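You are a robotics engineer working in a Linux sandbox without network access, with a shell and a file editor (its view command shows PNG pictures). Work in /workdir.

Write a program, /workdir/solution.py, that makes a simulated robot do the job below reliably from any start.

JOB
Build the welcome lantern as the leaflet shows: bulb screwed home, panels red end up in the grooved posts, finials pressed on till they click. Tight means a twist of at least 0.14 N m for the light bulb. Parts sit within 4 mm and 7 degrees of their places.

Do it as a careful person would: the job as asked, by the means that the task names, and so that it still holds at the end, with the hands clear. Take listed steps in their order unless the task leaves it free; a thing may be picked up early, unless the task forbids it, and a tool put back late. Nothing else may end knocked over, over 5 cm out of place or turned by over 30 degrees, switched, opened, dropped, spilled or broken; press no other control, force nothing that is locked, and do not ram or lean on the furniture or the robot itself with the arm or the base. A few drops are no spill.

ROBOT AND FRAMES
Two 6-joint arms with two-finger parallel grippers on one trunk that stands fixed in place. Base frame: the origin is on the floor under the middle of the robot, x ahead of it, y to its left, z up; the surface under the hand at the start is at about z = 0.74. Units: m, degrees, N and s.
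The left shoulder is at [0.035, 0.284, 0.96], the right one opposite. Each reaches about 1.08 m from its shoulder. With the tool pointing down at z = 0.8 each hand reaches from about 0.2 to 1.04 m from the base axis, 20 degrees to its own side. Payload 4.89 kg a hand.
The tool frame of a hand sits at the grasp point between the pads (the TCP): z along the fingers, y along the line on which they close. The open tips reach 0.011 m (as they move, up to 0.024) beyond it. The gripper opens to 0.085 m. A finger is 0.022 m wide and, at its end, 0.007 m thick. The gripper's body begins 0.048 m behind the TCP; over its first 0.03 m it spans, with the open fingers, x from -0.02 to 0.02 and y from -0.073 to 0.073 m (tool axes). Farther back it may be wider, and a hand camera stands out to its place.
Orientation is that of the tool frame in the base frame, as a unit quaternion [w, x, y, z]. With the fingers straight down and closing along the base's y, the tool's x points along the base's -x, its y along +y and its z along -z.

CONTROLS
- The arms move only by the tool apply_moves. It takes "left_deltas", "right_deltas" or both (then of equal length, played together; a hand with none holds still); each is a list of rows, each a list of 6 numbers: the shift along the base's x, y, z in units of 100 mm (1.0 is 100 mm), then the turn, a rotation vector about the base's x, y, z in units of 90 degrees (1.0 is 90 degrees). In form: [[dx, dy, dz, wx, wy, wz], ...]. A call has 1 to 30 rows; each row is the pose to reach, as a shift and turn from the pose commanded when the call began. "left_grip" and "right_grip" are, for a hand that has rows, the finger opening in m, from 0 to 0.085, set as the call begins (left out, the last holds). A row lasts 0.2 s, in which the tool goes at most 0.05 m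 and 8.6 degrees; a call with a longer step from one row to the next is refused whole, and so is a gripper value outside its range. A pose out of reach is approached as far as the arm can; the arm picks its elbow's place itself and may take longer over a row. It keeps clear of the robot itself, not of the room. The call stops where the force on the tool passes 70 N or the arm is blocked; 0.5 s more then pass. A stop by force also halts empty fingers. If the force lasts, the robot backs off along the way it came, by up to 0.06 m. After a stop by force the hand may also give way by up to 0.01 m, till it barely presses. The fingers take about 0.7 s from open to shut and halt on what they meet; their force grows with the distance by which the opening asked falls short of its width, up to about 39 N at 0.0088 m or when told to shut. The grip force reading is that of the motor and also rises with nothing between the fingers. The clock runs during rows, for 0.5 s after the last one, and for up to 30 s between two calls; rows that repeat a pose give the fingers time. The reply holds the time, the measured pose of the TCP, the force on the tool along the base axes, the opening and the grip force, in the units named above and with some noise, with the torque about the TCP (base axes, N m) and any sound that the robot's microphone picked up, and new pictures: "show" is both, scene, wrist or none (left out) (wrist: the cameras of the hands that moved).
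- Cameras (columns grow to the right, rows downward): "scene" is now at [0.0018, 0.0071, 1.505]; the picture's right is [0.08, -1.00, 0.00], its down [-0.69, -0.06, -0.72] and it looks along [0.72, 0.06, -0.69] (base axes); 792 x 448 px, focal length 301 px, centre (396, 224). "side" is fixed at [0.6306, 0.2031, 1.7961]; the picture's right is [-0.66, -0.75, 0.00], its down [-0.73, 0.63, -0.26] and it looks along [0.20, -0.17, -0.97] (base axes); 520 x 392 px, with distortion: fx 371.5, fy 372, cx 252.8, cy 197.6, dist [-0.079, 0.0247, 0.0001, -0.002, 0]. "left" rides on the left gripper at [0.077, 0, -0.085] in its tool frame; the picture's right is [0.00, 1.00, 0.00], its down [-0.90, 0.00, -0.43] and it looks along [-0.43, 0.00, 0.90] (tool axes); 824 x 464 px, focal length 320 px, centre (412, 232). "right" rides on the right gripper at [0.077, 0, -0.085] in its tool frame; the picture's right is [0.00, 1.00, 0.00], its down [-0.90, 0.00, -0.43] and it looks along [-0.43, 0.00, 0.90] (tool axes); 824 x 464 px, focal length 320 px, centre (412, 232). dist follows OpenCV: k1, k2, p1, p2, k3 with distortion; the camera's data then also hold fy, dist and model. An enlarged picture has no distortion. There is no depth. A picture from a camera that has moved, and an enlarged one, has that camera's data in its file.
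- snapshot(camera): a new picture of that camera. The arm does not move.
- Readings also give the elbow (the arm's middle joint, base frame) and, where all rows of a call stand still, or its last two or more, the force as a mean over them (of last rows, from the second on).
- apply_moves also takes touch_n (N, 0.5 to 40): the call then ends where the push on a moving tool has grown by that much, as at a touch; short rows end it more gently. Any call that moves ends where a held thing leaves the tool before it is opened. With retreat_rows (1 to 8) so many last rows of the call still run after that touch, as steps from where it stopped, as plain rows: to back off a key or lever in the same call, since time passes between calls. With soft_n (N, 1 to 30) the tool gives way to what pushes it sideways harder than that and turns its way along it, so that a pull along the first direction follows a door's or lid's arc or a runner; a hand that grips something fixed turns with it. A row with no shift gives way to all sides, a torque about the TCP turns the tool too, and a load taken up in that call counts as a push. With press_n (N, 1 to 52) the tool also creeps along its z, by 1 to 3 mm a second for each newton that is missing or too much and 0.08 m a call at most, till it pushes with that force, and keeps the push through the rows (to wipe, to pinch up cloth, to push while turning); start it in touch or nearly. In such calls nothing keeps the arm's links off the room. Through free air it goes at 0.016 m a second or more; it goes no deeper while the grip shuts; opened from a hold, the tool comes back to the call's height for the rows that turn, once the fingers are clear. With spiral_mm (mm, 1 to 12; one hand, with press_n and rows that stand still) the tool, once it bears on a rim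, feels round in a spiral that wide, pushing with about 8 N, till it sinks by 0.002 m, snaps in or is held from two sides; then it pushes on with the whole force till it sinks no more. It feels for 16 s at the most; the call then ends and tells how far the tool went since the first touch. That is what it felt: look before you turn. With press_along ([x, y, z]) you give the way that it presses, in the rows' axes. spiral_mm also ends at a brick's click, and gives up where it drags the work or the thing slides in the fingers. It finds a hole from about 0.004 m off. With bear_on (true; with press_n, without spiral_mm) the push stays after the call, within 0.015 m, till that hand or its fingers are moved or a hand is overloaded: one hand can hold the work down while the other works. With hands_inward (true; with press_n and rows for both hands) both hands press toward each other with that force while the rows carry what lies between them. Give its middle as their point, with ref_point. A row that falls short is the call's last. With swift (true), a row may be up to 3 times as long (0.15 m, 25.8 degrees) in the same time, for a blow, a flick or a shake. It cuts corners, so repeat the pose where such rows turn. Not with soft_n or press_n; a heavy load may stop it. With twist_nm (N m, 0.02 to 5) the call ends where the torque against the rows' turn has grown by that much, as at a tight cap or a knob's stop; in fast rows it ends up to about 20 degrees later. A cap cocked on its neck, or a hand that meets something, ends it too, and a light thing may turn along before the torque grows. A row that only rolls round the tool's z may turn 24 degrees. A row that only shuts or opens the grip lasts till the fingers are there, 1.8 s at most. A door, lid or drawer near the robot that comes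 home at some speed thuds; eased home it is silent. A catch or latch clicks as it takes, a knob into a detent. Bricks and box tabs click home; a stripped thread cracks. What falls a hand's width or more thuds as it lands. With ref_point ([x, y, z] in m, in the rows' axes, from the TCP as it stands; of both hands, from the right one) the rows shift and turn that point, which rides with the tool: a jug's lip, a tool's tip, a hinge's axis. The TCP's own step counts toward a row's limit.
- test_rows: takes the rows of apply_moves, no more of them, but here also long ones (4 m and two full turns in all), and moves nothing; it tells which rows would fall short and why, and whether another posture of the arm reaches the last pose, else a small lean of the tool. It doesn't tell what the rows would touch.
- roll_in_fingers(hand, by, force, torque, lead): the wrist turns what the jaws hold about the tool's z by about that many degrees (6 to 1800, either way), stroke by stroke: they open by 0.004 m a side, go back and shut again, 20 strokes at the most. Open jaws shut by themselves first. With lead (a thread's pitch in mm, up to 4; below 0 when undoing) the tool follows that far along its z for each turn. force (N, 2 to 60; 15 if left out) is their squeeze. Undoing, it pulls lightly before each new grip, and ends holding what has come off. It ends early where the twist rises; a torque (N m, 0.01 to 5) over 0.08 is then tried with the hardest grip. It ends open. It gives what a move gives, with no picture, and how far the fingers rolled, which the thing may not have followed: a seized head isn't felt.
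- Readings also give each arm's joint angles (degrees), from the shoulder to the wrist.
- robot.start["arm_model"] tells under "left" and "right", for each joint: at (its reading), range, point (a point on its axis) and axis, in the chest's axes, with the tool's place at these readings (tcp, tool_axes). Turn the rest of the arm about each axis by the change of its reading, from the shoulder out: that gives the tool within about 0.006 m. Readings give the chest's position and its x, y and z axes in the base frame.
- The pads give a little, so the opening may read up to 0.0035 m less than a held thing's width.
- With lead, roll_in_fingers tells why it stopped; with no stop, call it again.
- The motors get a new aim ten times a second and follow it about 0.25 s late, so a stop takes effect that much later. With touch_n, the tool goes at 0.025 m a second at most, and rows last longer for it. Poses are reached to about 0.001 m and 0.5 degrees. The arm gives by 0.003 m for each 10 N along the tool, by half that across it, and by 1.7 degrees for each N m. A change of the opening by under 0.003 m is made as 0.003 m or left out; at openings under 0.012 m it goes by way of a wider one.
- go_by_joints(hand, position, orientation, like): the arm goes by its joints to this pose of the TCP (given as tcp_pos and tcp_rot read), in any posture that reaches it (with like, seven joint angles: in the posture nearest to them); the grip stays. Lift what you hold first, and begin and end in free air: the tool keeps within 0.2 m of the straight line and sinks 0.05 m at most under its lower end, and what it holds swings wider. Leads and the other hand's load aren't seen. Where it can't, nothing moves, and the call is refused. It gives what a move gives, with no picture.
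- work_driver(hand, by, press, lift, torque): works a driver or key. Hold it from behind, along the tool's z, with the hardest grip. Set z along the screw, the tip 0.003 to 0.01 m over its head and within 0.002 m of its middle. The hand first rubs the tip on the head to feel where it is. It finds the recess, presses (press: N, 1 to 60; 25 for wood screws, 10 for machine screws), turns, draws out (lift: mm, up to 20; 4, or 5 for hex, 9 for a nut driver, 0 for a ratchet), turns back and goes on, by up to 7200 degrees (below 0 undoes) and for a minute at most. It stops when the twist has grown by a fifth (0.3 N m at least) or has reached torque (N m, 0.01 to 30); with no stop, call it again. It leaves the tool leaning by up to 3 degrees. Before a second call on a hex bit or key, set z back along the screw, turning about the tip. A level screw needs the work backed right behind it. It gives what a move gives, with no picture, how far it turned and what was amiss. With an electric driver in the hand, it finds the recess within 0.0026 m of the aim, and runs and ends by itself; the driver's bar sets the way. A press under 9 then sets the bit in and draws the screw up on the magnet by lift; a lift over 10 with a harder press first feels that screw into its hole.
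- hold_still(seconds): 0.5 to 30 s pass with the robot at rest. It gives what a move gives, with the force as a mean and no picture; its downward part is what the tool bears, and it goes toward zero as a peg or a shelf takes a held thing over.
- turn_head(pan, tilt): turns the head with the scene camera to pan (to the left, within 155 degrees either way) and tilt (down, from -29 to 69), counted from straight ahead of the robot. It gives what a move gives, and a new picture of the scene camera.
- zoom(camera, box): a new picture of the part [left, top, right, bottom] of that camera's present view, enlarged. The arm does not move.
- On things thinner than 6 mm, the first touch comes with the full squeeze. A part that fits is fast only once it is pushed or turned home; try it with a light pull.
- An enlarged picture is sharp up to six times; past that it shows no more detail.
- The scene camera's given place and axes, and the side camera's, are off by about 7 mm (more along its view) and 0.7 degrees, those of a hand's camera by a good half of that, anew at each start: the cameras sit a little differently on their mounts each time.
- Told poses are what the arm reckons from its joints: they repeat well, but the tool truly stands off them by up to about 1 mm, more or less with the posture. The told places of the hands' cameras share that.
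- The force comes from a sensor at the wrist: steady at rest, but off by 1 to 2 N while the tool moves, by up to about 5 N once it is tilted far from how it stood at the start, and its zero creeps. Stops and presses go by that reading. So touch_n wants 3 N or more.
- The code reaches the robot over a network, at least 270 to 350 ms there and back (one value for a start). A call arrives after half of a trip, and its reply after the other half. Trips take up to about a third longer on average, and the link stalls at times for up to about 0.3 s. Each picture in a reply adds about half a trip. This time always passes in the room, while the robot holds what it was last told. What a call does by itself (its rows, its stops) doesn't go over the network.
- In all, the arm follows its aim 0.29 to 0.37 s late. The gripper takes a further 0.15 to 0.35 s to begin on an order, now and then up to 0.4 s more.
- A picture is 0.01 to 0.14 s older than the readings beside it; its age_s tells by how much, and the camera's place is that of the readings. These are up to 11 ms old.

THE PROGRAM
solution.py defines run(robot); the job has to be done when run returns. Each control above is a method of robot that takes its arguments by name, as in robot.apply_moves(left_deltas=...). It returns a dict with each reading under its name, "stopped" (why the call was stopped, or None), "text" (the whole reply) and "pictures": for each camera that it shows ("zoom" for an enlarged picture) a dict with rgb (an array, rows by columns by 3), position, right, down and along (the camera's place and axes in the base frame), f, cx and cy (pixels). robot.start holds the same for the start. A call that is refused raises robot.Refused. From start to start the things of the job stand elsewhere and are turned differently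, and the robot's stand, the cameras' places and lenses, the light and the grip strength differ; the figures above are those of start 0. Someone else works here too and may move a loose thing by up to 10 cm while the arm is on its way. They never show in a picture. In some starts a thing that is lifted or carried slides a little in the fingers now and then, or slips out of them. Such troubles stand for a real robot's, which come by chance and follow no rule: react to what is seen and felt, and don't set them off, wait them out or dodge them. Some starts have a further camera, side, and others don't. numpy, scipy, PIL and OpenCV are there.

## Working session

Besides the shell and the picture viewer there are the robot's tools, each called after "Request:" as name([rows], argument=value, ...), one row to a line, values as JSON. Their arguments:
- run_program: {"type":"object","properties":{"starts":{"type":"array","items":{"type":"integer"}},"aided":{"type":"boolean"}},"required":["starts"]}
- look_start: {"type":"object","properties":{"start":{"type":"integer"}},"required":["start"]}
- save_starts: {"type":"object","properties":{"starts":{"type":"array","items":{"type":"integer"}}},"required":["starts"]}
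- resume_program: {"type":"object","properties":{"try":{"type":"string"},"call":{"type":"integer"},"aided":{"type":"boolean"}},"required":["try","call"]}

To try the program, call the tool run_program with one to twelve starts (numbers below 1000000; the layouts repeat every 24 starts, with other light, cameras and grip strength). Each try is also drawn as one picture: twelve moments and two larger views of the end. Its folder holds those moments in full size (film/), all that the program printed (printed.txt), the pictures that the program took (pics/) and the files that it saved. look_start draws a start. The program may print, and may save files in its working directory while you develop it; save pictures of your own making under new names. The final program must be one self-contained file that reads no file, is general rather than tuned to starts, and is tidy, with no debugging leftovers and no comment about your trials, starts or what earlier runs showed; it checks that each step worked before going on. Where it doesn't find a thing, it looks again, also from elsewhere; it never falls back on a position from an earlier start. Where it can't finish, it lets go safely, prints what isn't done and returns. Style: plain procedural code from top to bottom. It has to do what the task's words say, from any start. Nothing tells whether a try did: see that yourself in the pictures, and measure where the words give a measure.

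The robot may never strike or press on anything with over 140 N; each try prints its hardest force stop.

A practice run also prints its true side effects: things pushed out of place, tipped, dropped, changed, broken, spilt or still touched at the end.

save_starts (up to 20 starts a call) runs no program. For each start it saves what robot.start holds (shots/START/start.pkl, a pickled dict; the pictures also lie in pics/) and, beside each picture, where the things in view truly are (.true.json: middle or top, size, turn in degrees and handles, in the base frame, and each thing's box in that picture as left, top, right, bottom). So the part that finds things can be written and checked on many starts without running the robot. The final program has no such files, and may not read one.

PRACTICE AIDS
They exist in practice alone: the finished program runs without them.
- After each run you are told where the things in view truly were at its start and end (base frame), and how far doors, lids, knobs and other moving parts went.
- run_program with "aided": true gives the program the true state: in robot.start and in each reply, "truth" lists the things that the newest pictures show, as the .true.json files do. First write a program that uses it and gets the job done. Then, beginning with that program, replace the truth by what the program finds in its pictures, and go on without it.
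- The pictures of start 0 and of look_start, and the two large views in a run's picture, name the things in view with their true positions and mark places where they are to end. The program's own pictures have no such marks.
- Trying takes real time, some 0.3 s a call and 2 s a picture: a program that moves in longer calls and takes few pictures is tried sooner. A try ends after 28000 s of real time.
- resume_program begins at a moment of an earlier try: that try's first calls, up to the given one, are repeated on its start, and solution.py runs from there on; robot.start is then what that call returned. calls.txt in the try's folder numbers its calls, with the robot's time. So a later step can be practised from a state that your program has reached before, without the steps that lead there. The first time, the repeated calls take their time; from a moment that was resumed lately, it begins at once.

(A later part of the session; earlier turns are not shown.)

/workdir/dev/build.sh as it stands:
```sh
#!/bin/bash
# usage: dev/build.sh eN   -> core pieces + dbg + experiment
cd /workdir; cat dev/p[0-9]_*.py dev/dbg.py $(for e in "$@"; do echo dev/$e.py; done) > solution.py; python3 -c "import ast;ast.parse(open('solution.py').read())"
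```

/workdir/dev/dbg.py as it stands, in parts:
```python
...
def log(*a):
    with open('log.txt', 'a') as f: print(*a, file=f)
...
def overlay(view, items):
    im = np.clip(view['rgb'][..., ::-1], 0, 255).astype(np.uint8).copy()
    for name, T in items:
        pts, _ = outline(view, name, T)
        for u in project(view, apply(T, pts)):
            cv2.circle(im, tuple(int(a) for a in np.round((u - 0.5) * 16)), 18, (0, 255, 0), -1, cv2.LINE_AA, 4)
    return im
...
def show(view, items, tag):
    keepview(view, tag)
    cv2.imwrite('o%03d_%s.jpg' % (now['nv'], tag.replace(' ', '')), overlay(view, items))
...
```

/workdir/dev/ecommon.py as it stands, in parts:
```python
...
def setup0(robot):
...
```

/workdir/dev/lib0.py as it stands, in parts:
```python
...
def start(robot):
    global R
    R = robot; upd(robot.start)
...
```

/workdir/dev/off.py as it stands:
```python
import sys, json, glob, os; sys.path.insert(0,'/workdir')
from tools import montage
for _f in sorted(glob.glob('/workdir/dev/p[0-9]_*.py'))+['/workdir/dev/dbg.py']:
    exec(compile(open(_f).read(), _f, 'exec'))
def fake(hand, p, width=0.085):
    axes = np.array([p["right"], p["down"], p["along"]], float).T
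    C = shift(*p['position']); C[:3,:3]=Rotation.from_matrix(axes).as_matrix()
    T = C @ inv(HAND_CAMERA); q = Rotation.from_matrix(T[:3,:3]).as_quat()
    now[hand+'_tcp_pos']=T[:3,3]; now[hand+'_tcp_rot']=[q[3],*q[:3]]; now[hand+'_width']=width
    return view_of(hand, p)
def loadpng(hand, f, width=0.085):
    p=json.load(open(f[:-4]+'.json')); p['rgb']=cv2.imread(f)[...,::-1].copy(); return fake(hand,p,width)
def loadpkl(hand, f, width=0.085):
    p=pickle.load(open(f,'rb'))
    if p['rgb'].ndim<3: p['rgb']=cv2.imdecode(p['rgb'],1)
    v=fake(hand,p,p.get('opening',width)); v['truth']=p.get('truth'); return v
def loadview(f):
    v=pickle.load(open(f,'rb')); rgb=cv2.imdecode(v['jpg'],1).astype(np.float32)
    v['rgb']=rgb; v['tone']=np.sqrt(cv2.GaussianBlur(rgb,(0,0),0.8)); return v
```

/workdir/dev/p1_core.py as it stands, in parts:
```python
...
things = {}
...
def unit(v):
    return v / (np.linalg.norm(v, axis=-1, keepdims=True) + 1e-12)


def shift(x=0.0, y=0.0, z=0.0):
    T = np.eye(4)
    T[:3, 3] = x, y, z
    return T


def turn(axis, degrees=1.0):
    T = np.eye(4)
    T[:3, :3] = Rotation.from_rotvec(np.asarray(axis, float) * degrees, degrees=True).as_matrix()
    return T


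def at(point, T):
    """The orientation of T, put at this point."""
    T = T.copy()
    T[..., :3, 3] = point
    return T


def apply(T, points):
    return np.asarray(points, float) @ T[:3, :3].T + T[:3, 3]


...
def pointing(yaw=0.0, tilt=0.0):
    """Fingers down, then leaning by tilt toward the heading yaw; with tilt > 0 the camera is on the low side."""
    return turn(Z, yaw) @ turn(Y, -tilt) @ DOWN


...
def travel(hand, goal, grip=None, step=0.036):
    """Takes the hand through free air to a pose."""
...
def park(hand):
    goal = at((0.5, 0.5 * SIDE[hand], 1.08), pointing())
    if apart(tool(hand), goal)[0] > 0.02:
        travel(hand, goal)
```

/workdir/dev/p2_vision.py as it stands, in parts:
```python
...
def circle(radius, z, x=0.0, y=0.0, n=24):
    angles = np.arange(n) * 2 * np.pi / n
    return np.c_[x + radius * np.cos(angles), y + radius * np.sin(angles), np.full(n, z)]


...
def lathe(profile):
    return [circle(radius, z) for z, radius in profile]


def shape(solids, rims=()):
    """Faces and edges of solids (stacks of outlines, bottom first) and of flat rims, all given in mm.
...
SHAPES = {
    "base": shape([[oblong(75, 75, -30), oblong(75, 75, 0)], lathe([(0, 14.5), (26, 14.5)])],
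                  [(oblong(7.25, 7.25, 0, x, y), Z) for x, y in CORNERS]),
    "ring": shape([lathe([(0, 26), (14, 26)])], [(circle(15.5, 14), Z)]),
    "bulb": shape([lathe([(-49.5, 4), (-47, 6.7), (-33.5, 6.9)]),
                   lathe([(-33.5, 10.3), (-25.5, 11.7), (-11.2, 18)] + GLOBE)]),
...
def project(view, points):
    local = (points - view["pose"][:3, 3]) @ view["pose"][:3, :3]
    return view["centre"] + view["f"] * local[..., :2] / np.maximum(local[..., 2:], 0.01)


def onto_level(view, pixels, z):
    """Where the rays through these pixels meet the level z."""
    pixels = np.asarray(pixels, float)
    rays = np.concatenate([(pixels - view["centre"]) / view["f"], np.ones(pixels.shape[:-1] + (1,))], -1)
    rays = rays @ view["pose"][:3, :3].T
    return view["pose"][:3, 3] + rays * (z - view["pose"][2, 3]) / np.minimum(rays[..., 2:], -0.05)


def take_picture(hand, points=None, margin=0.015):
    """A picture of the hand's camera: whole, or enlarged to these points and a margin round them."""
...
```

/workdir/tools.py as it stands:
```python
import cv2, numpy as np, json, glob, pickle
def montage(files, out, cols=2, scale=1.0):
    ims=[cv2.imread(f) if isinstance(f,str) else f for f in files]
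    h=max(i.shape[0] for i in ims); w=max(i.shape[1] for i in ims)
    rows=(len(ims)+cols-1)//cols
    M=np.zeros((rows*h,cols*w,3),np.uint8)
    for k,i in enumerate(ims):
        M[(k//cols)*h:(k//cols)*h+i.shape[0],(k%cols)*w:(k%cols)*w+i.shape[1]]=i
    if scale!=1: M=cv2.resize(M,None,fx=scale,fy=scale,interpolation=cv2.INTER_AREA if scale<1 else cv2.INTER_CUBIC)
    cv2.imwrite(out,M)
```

```bash
cd /workdir && python3 -c "
import pickle
s=pickle.load(open('shots/0/start.pkl','rb'))
for h in ('left','right'):
    m=s['arm_model'][h]
    print(h, m if not isinstance(m,dict) else {k:v for k,v in m.items()})
print([k for k in s])
" | cut -c1-2200
```

```text
left {'at': [10.34, 9.88, 0.0, 93.23, 103.12, 89.99, 10.34], 'range': [[-170.0, 170.0], [-95.0, 112.0], [0.0, 0.0], [2.0, 164.0], [-66.0, 273.0], [-170.0, 170.0], [-175.0, 175.0]], 'point': [[0.06, 0.42, 0.0], [0.0352, 0.2842, 0.0], [0.0352, 0.2842, 0.0], [0.1305, 0.4, 0.4187], [0.5061, 0.3315, 0.3297], [0.4833, 0.2065, 0.3297], [0.5816, 0.1886, 0.2297]], 'axis': [[0.0, 0.0, -1.0], [0.1795, 0.9838, 0.0], [0.0, 0.0, 0.0], [0.1795, 0.9838, 0.0], [-0.1795, -0.9838, 0.0], [0.9838, -0.1795, 0.0], [0.0, 0.0003, 1.0]], 'slides': [False, False, False, False, False, False, False], 'tcp': [0.5816, 0.1885, 0.0877], 'tool_axes': [[-1.0, 0.0, 0.0], [0.0, 1.0, -0.0003], [0.0, -0.0003, -1.0]]}
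right {'at': [3.75, 11.95, 0.0, 85.21, 97.14, 89.97, 3.78], 'range': [[-170.0, 170.0], [-95.0, 112.0], [0.0, 0.0], [2.0, 164.0], [-66.0, 273.0], [-170.0, 170.0], [-175.0, 175.0]], 'point': [[0.06, -0.42, 0.0], [0.051, -0.2823, 0.0], [0.051, -0.2823, 0.0], [0.1473, -0.4073, 0.4158], [0.5354, -0.3818, 0.367], [0.5271, -0.2551, 0.367], [0.6269, -0.2485, 0.2669]], 'axis': [[0.0, 0.0, 1.0], [-0.0655, 0.9979, 0.0], [0.0, 0.0, 0.0], [-0.0655, 0.9979, 0.0], [0.0655, -0.9979, 0.0], [-0.9979, -0.0655, 0.0002], [-0.0003, 0.0005, -1.0]], 'slides': [False, False, False, False, False, False, False], 'tcp': [0.6268, -0.2484, 0.1249], 'tool_axes': [[-1.0, 0.0004, 0.0003], [0.0004, 1.0, 0.0005], [-0.0003, 0.0005, -1.0]]}
['stopped', 'text', 't', 'left_tcp_pos', 'left_tcp_rot', 'left_force', 'left_torque', 'left_width', 'left_grip_force', 'left_joint angles', 'left_elbow', 'right_tcp_pos', 'right_tcp_rot', 'right_force', 'right_torque', 'right_width', 'right_grip_force', 'right_joint angles', 'right_elbow', 'chest position', 'chest axes', 'head pan, tilt', 'pictures', 'arm_model']
```

```bash
cd /workdir
python3 - <<'EOF'
import pickle,cv2,sys
sys.path.insert(0,'.')
from tools import *
ims=[]
for s in (24,25,27,28):
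    for n in ('Aleft_left','Aright_right'):
        p=pickle.load(open(f'runs/006_start{s}/{n}.pkl','rb'))
        ims.append(cv2.imdecode(p['rgb'],1)[...,::-1])
montage(ims,'pics/m_a.png',2)
EOF
```

```text
(no output)
```

View /workdir/pics/m_a.png

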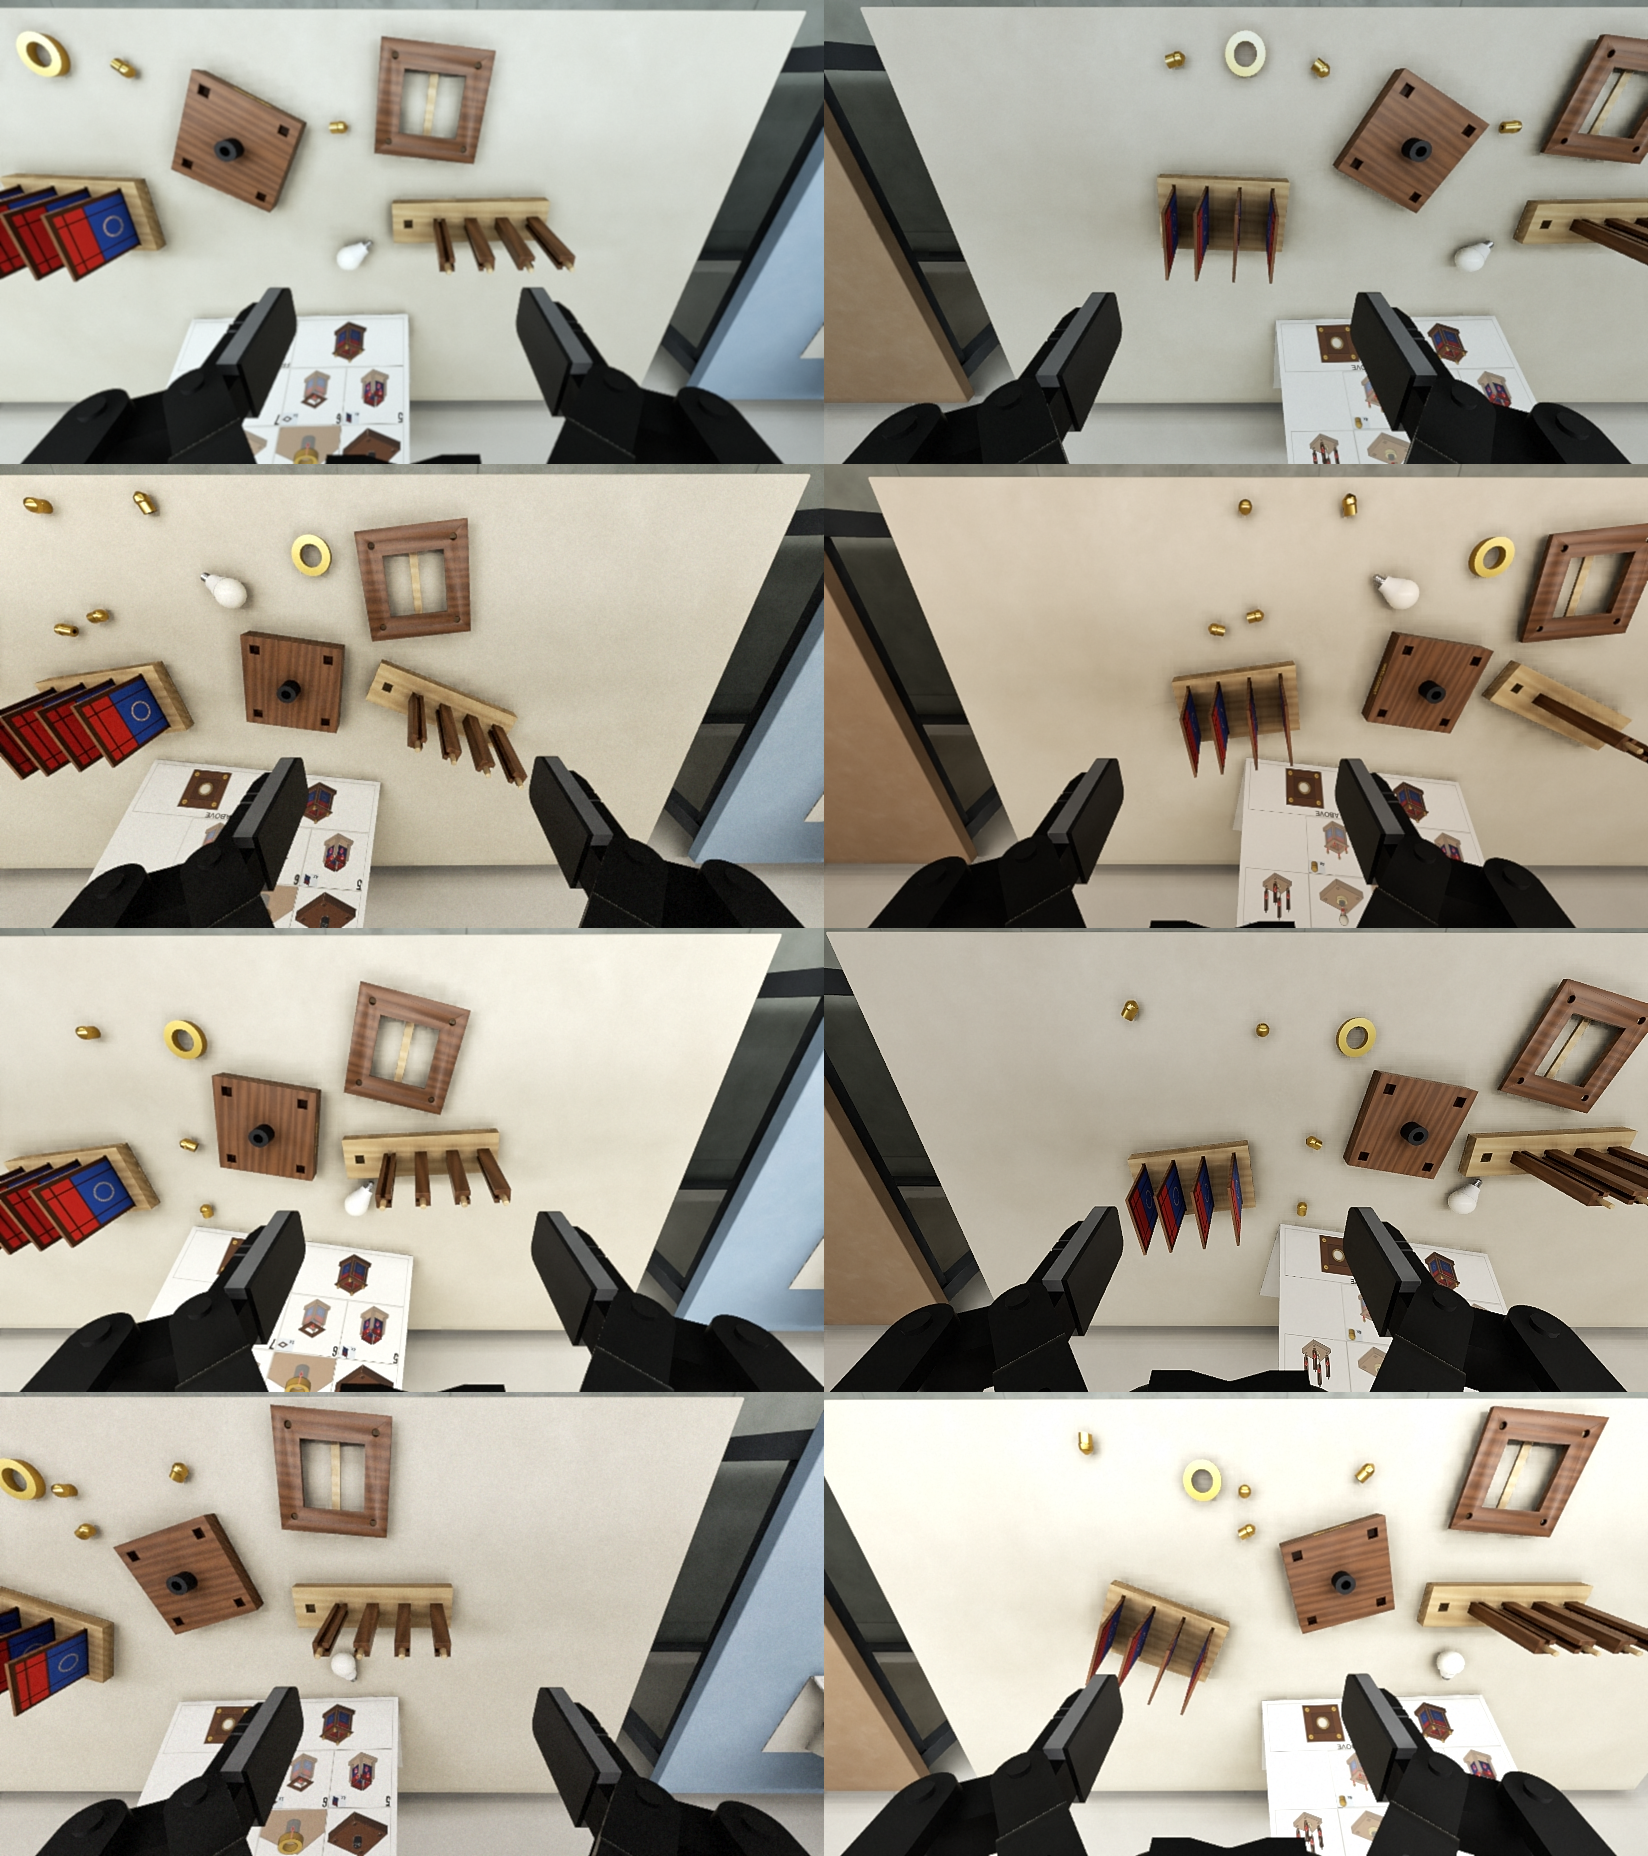

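```bash
cd /workdir && cat > dev/e9.py <<'EOF'
def aim(point, R, d):
    return at(point, R) @ shift(-0.077 + d * np.sin(np.radians(13.5)), 0, 0.085 - d * np.cos(np.radians(13.5)))
def run(robot):
    B = setup0(robot); things.pop('bulb'); things.pop('ring')
    def shot(h, p, yaw, tilt, d, m, tag):
        G = aim(p, pointing(yaw, tilt), d)
        try: travel(h, G)
        except Trouble as e: log(tag, e); return
        show(take_picture(h, None if m is None else np.array([p]), m or 0), [], tag)
    park('right'); h = 'left'
    shot(h, (.873, .348, .76), 0, 10, .40, .15, 'prack')
    shot(h, (.873, .348, .76), -60, 20, .40, .15, 'prack')
    shot(h, (.695, .281, .76), 0, -13, .28, .08, 'frame')
    shot(h, (.695, .281, .76), -100, 40, .28, .08, 'frame')
    shot(h, (.726, .149, .75), 0, -13, .17, .012, 'fin')
    shot(h, (.726, .149, .75), 90, -13, .17, .012, 'fin')
    shot(h, (.726, .149, .75), -90, 25, .18, .012, 'fin')
    shot(h, (1.1, 0, .85), -30, 35, .45, None, 'leaf')
    shot(h, (1.15, 0.1, .85), -50, 25, .42, None, 'leaf')
    park(h); h = 'right'
    shot(h, (.86, -.27, .76), 0, 0, .40, .13, 'qrack')
    shot(h, (.86, -.27, .76), 70, 25, .40, .13, 'qrack')
    shot(h, (1.1, 0, .85), 30, 35, .45, None, 'leaf')
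    shot(h, (.64, -.329, .75), 0, -13, .17, .012, 'fin')
    shot(h, (.64, -.329, .75), 0, 35, .17, .012, 'fin')
    shot(h, (.75, -.2, .74), 0, -5, .55, None, 'table')
EOF
dev/build.sh ecommon e9
```

```text
(no output)
```

Request:
run_program(starts=[0], aided=true)

```text
start 0: the program ran to its end; ended at 72 s after 30 calls; force stops 0; side effects: none; picture: runs/012_start0/film.png
truly, at the start (base frame, m): lantern base middle [0.751, -0.001, 0.768], turned -118.0 degrees; brass ring middle [0.634, -0.237, 0.747], turned -141.0 degrees; grooved post middle [0.871, 0.448, 0.828], turned -89.0 degrees; silk panel middle [0.863, -0.199, 0.809], turned -2.0 degrees; grooved post middle [0.872, 0.398, 0.828], turned 1.0 degrees; silk panel middle [0.861, -0.249, 0.809], turned -2.0 degrees; grooved post middle [0.873, 0.348, 0.828], turned -89.0 degrees; silk panel middle [0.859, -0.298, 0.809], turned -2.0 degrees; grooved post middle [0.874, 0.298, 0.828], turned 91.0 degrees; silk panel middle [0.857, -0.343, 0.809], turned -2.0 degrees; top frame middle [0.695, 0.281, 0.758], turned -96.0 degrees; light bulb middle [0.933, 0.158, 0.756], turned 88.0 degrees; brass finial middle [0.726, 0.149, 0.749], turned -85.0 degrees; brass finial middle [1.037, 0.008, 0.749], turned 134.0 degrees; brass finial middle [0.651, -0.135, 0.749], turned -126.0 degrees; brass finial middle [0.64, -0.329, 0.749], turned -75.0 degrees
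truly, at the end (base frame, m): lantern base middle [0.751, -0.001, 0.768], turned -118.0 degrees; brass ring middle [0.634, -0.237, 0.747], turned -141.0 degrees; grooved post middle [0.871, 0.448, 0.828], turned -89.0 degrees; silk panel middle [0.863, -0.199, 0.809], turned -2.0 degrees; grooved post middle [0.872, 0.398, 0.828], turned 1.0 degrees; silk panel middle [0.861, -0.249, 0.809], turned -2.0 degrees; grooved post middle [0.873, 0.348, 0.828], turned -89.0 degrees; silk panel middle [0.859, -0.298, 0.809], turned -2.0 degrees; grooved post middle [0.874, 0.298, 0.828], turned 91.0 degrees; silk panel middle [0.857, -0.343, 0.809], turned -2.0 degrees; top frame middle [0.695, 0.281, 0.758], turned -96.0 degrees; light bulb middle [0.933, 0.158, 0.756], turned 88.0 degrees; brass finial middle [0.726, 0.149, 0.749], turned -85.0 degrees; brass finial middle [1.037, 0.008, 0.749], turned 134.0 degrees; brass finial middle [0.651, -0.135, 0.749], turned -126.0 degrees; brass finial middle [0.64, -0.329, 0.749], turned -75.0 degrees
```

```bash
cd /workdir && cat runs/012_start0/log.txt; python3 -c "
from tools import *
f=sorted(glob.glob('runs/012_start0/o*.jpg')); print(f)
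montage([x for x in f if 'fin' not in x and 'frame' not in x],'pics/m_a.png',2)
montage([x for x in f if 'fin' in x or 'frame' in x],'pics/m_b.png',2, .8)"
```

```text
leaf a pose is out of reach
['runs/012_start0/o001_prack.jpg', 'runs/012_start0/o002_prack.jpg', 'runs/012_start0/o003_frame.jpg', 'runs/012_start0/o004_frame.jpg', 'runs/012_start0/o005_fin.jpg', 'runs/012_start0/o006_fin.jpg', 'runs/012_start0/o007_fin.jpg', 'runs/012_start0/o008_leaf.jpg', 'runs/012_start0/o009_qrack.jpg', 'runs/012_start0/o010_qrack.jpg', 'runs/012_start0/o011_leaf.jpg', 'runs/012_start0/o012_fin.jpg', 'runs/012_start0/o013_fin.jpg', 'runs/012_start0/o014_table.jpg']
```

View /workdir/pics/m_a.png

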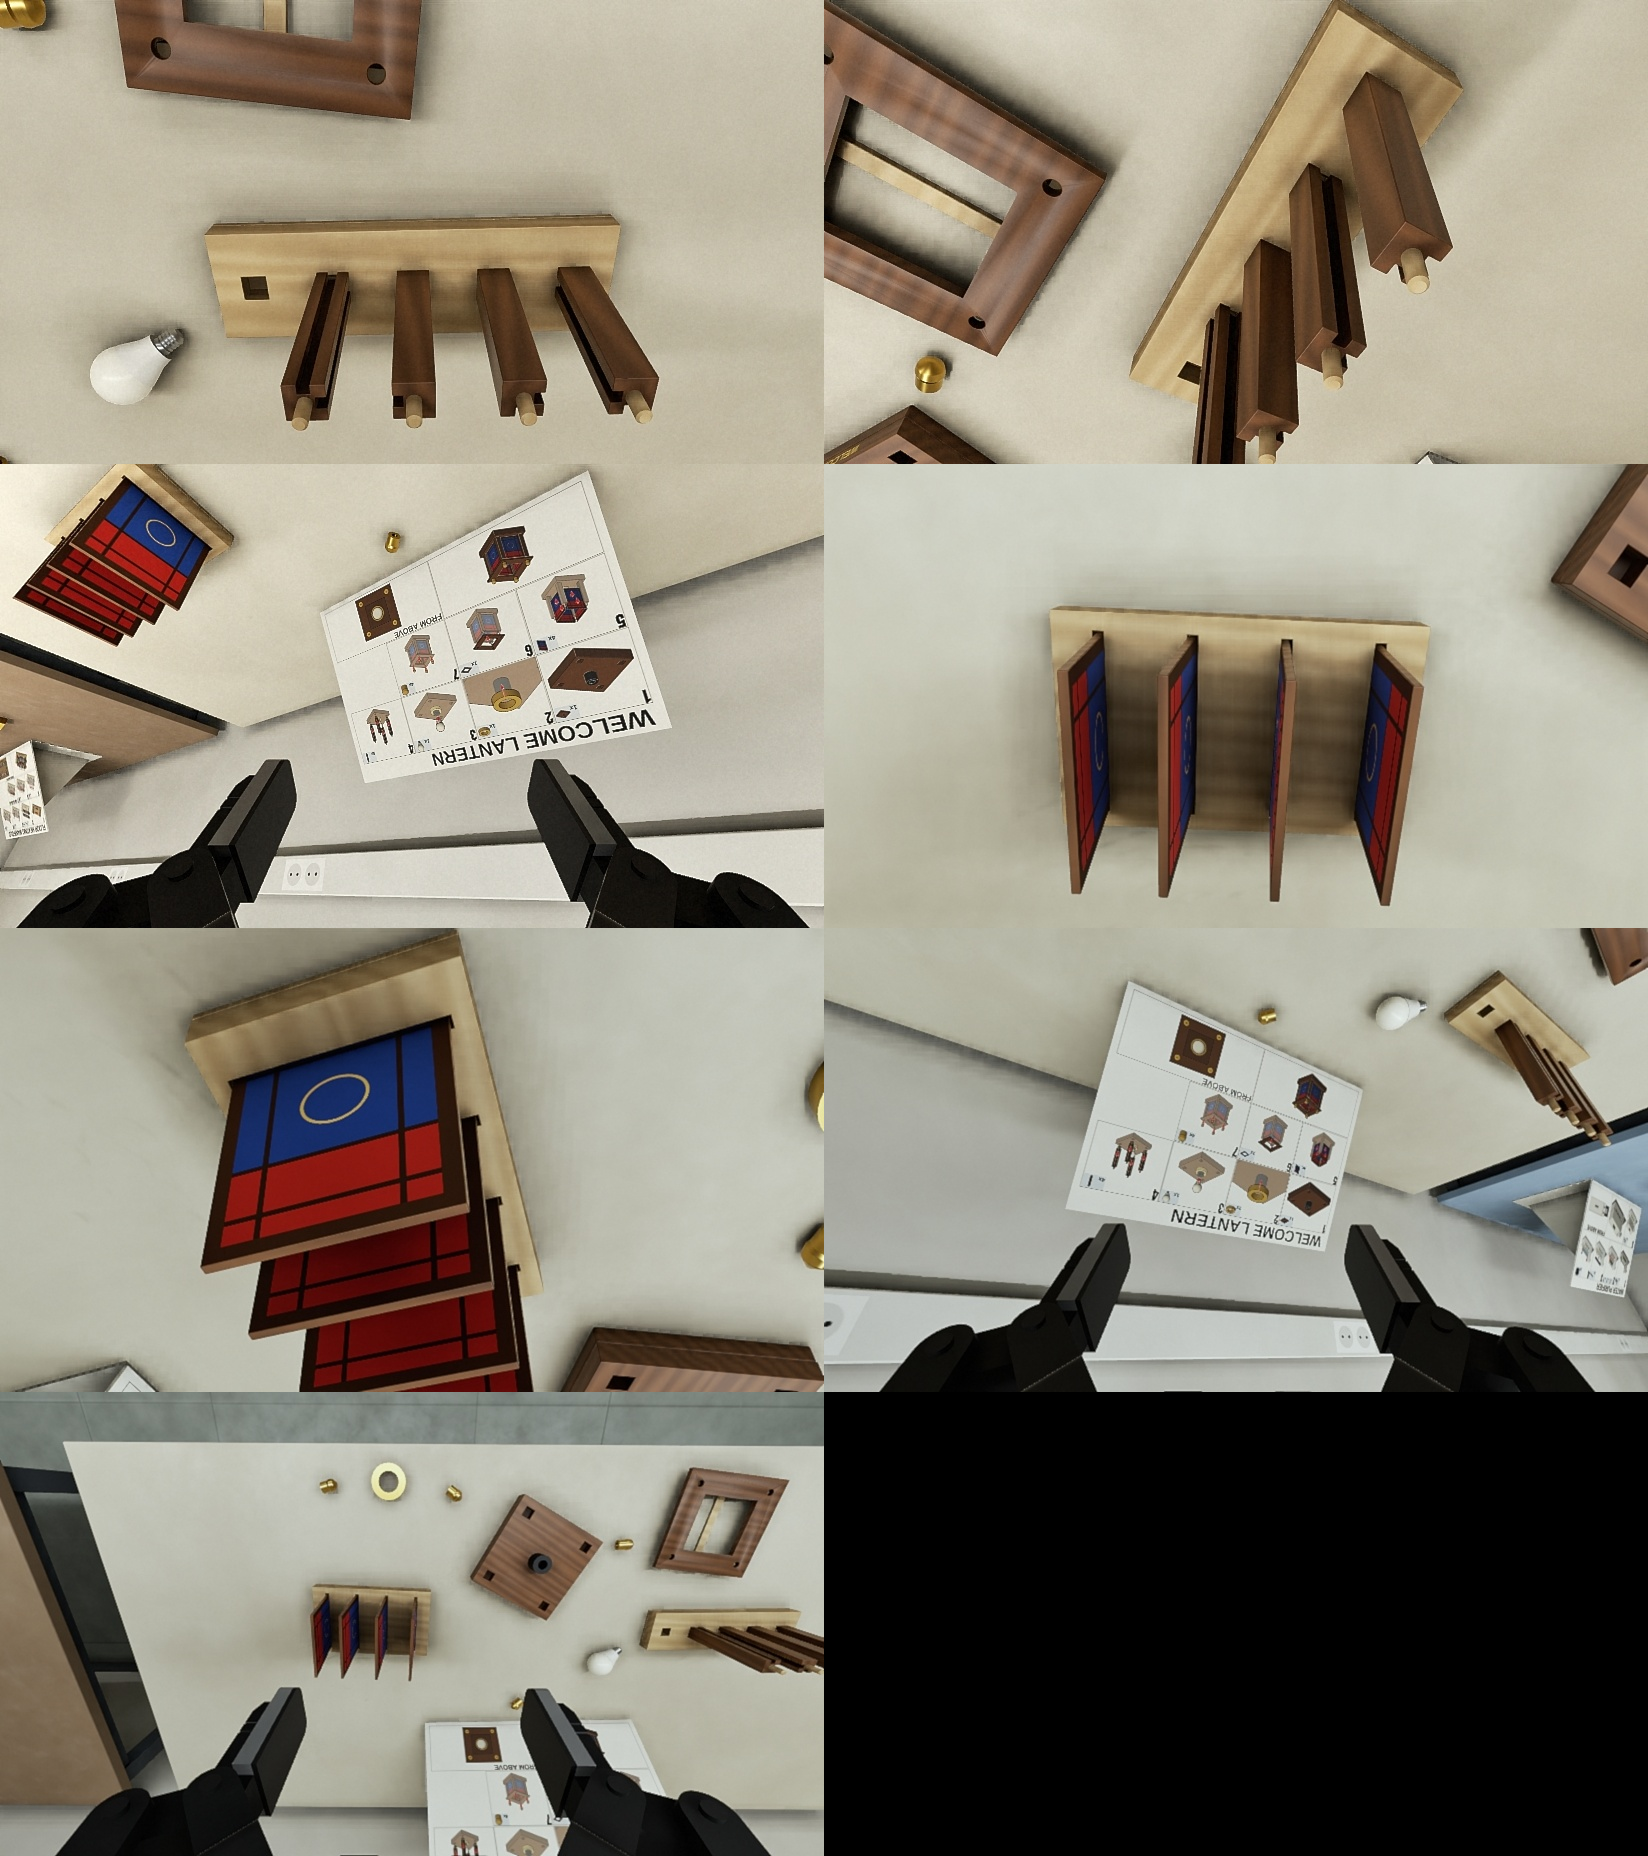

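View /workdir/pics/m_b.png

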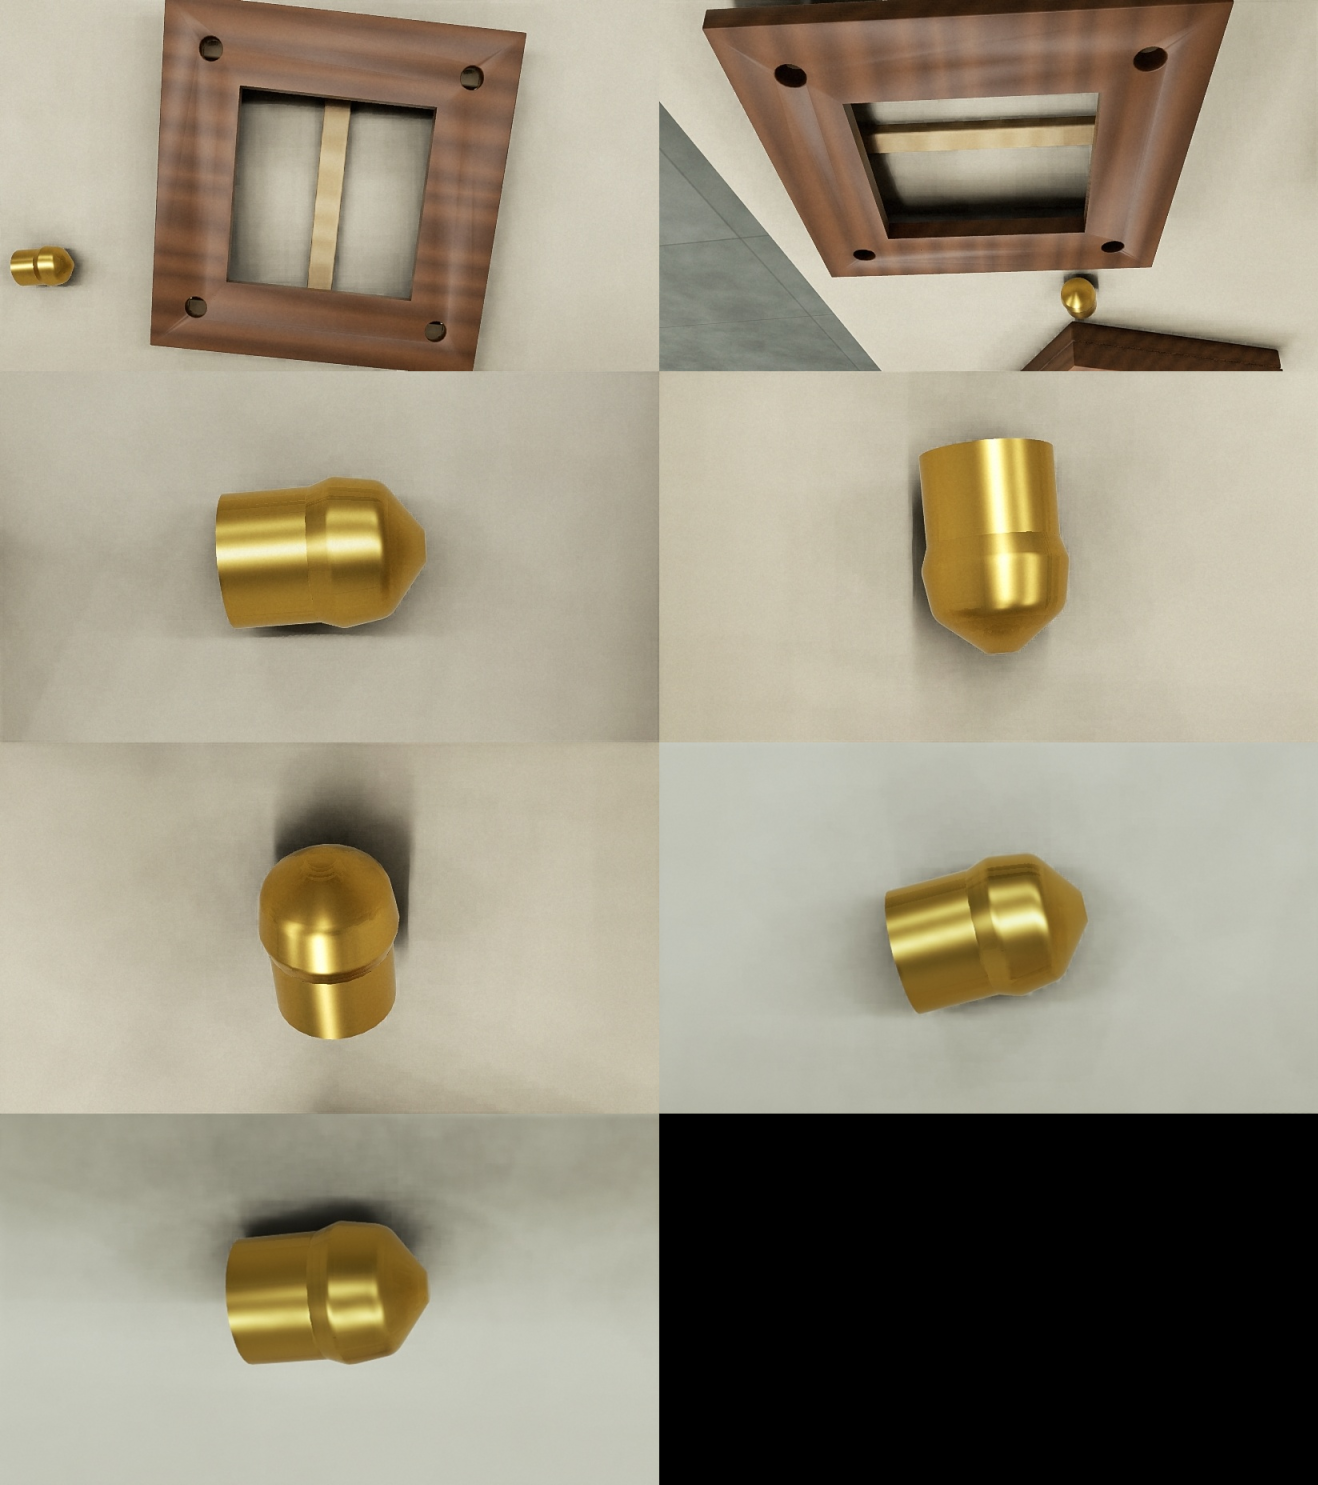

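```bash
cd /workdir && cat > dev/m4.py <<'EOF'
exec(open('/workdir/dev/off.py').read())
np.set_printoptions(precision=4, suppress=True)
V={int(f.split('/')[-1][1:4]):loadview(f) for f in glob.glob('/workdir/runs/012_start0/v*.pkl')}
def lv(k,px,z): return onto_level(V[k],np.array(px,float),z)
def tri(a):
    A=np.zeros((3,3));b=np.zeros(3)
    for k,p in a:
        v=V[k]; d=unit(v['pose'][:3,:3]@np.r_[(np.array(p)-v['centre'])/v['f'],1]); M=np.eye(3)-np.outer(d,d); A+=M;b+=M@v['pose'][:3,3]
    return np.linalg.solve(A,b)
def rect(P): print(P, 'sides', np.linalg.norm(P-np.roll(P,-1,0),axis=1), 'mid', P.mean(0))
print('post rack'); rect(lv(1,[(205,235),(620,224),(611,328),(226,338)],.762)); print('hole',lv(1,[(255,288)],.762))
print('panel rack corner', tri([(9,(1050-824,611-464)),(10,(187,1042-928))]), tri([(9,(1429-824,626-464)),(10,(543,1294-928))]))
rect(lv(9,[(1050-824,611-464),(1429-824,626-464),(1407-824,835-464),(1062-824,824-464)],.76)); print('slots', lv(9,[(1098-824,631-464),(1193-824,635-464),(1287-824,639-464),(1381-824,643-464)],.76))
L=np.array([tri([(8,(320,611-464)),(11,(1129-824,980-928))]),tri([(8,(589,470-464)),(11,(1363-824,1089-928))]),tri([(8,(672,727-464)),(11,(1325-824,1251-928))]),tri([(8,(364,783-464)),(11,(1066-824,1209-928))])]); print('leaflet'); rect(L)
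print('table', lv(14,[(63,1442-1392),(800,1446-1392),(185,1807-1392),(400,1808-1392)],.74), lv(11,[(1418-824,1194-928)],.74), lv(8,[(243,727-464)],.74))
print('spacer', lv(3,[(325/.8,100/.8),(352/.8,103/.8)],.754))
# finial profile from silhouettes
from scipy.optimize import least_squares
def contour(v):
    r=v['rgb']; b=np.median(r.reshape(-1,3),0); q=np.log((r+8)/(b+8)); s=cv2.GaussianBlur(q[...,0]-q[...,2],(0,0),1)
    m=(s>.45).astype(np.uint8); c=max(cv2.findContours(m,cv2.RETR_EXTERNAL,cv2.CHAIN_APPROX_NONE)[0],key=len)[:,0]+.5
    return c[::4]
C={k:contour(V[k]) for k in (5,6,7,12,13)}
def prof(p): return [(0,p[0]),(p[1],p[0]),(p[2],p[3]),(p[4],p[5]),(p[6],p[7])]
def res(x):
    out=[]
    for k,o in ((5,8),(6,8),(7,8),(12,13),(13,13)):
        T=at(x[o:o+3],turn(Z,x[o+3])@turn(Y,x[o+4]))
        R=[circle(r,z,n=48)/1000 for z,r in prof(x)]
        H=[cv2.convexHull(project(V[k],apply(T,np.vstack([a,b]))).astype(np.float32)) for a,b in zip(R,R[1:])]
        out+=[max(cv2.pointPolygonTest(h,(float(u),float(w)),True) for h in H) for u,w in C[k]]
    return np.array(out)
x0=np.r_[9,11,14,10,20,9,26,1.7,.725,.136,.749,95,84,.643,-.341,.749,105,84]
s=least_squares(res,x0,diff_step=1e-4,x_scale=np.r_[[1]*8,[.001]*3,3,3,[.001]*3,3,3],loss='soft_l1'); print(s.x, np.sqrt(np.mean(s.fun**2)))
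EOF
python3 dev/m4.py
```

```text
post rack
[[0.8401 0.2233 0.762 ]
 [0.8353 0.4718 0.762 ]
 [0.9048 0.4788 0.762 ]
 [0.9101 0.2231 0.762 ]] sides [0.2485 0.0699 0.2558 0.07  ] mid [0.8726 0.3492 0.762 ]
hole [[0.8745 0.248  0.762 ]]
panel rack corner [ 0.8377 -0.3797  0.8219] [ 0.8042 -0.1698  0.7655]
[[ 0.797  -0.3687  0.76  ]
 [ 0.8042 -0.1684  0.76  ]
 [ 0.9242 -0.1671  0.76  ]
 [ 0.9175 -0.3749  0.76  ]] sides [0.2005 0.12   0.2079 0.1207] mid [ 0.8607 -0.2698  0.76  ]
slots [[ 0.807  -0.3442  0.76  ]
 [ 0.809  -0.2937  0.76  ]
 [ 0.8109 -0.2435  0.76  ]
 [ 0.8129 -0.193   0.76  ]]
leaflet
[[ 1.0838 -0.1724  0.7427]
 [ 1.0745  0.2483  0.7439]
 [ 1.2218  0.2504  1.0057]
 [ 1.2299 -0.1683  1.0068]] sides [0.4208 0.3004 0.4187 0.3018] mid [1.1525 0.0395 0.8748]
table [[ 0.5795 -0.7271  0.74  ]
 [ 0.5812  0.3842  0.74  ]
 [ 1.3302 -0.7291  0.74  ]
 [ 1.3308 -0.2266  0.74  ]] [[1.3198 0.7774 0.74  ]] [[ 1.3247 -0.726   0.74  ]]
spacer [[0.6534 0.2795 0.754 ]
 [0.6547 0.2913 0.754 ]]
[  8.1481   7.4583  14.0451   9.0956  19.309    8.6799  25.1407   2.1545
   0.7265   0.1357   0.7488  94.6523  89.712    0.6426  -0.341    0.7483
 103.294   87.1595] 13.447837116230517
```

```bash
cd /workdir && python3 - <<'EOF'
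s=open('dev/m4.py').read()
s=s[:s.index("print('post rack')")]+s[s.index("# finial profile"):]
s=s.replace("m=(s>.45).astype(np.uint8); c=max(cv2.findContours(m,cv2.RETR_EXTERNAL,cv2.CHAIN_APPROX_NONE)[0],key=len)[:,0]+.5","m=(s>.55).astype(np.uint8); m=cv2.morphologyEx(m,cv2.MORPH_CLOSE,np.ones((25,25),np.uint8)); c=max(cv2.findContours(m,cv2.RETR_EXTERNAL,cv2.CHAIN_APPROX_NONE)[0],key=cv2.contourArea)[:,0]+.5")
s=s[:s.index("s=least_squares")]+'''
sc=np.r_[[1]*8,[.001]*3,3,3,[.001]*3,3,3]
s=least_squares(lambda u:res(x0+(u-100)*sc),np.full(18,100.),diff_step=3e-4,loss='cauchy',f_scale=2); x=x0+(s.x-100)*sc; print(x, np.median(abs(s.fun)), np.sqrt(np.mean(s.fun**2)))
SHAPES['finial']=shape([lathe(prof(x))])
ims=[]
for k,o in ((5,8),(6,8),(7,8),(12,13),(13,13)):
    V[k]['around']={}
    im=overlay(V[k],[('finial',at(x[o:o+3],turn(Z,x[o+3])@turn(Y,x[o+4])))])
    for u in C[k]: cv2.circle(im,(int(u[0]),int(u[1])),1,(0,0,255),-1)
    ims.append(im[60:420,220:600])
montage(ims,'pics/m_a.png',3)
'''
open('dev/m5.py','w').write(s)
EOF
python3 dev/m5.py
```

```text
[  8.2012  10.868   14.0415   9.1688  19.778    8.2445  24.8463   1.841
   0.7265   0.1361   0.7484  94.4346  84.3604   0.6428  -0.3407   0.7477
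 104.5951  83.7757] 0.5740671158278544 0.906353961422917
```

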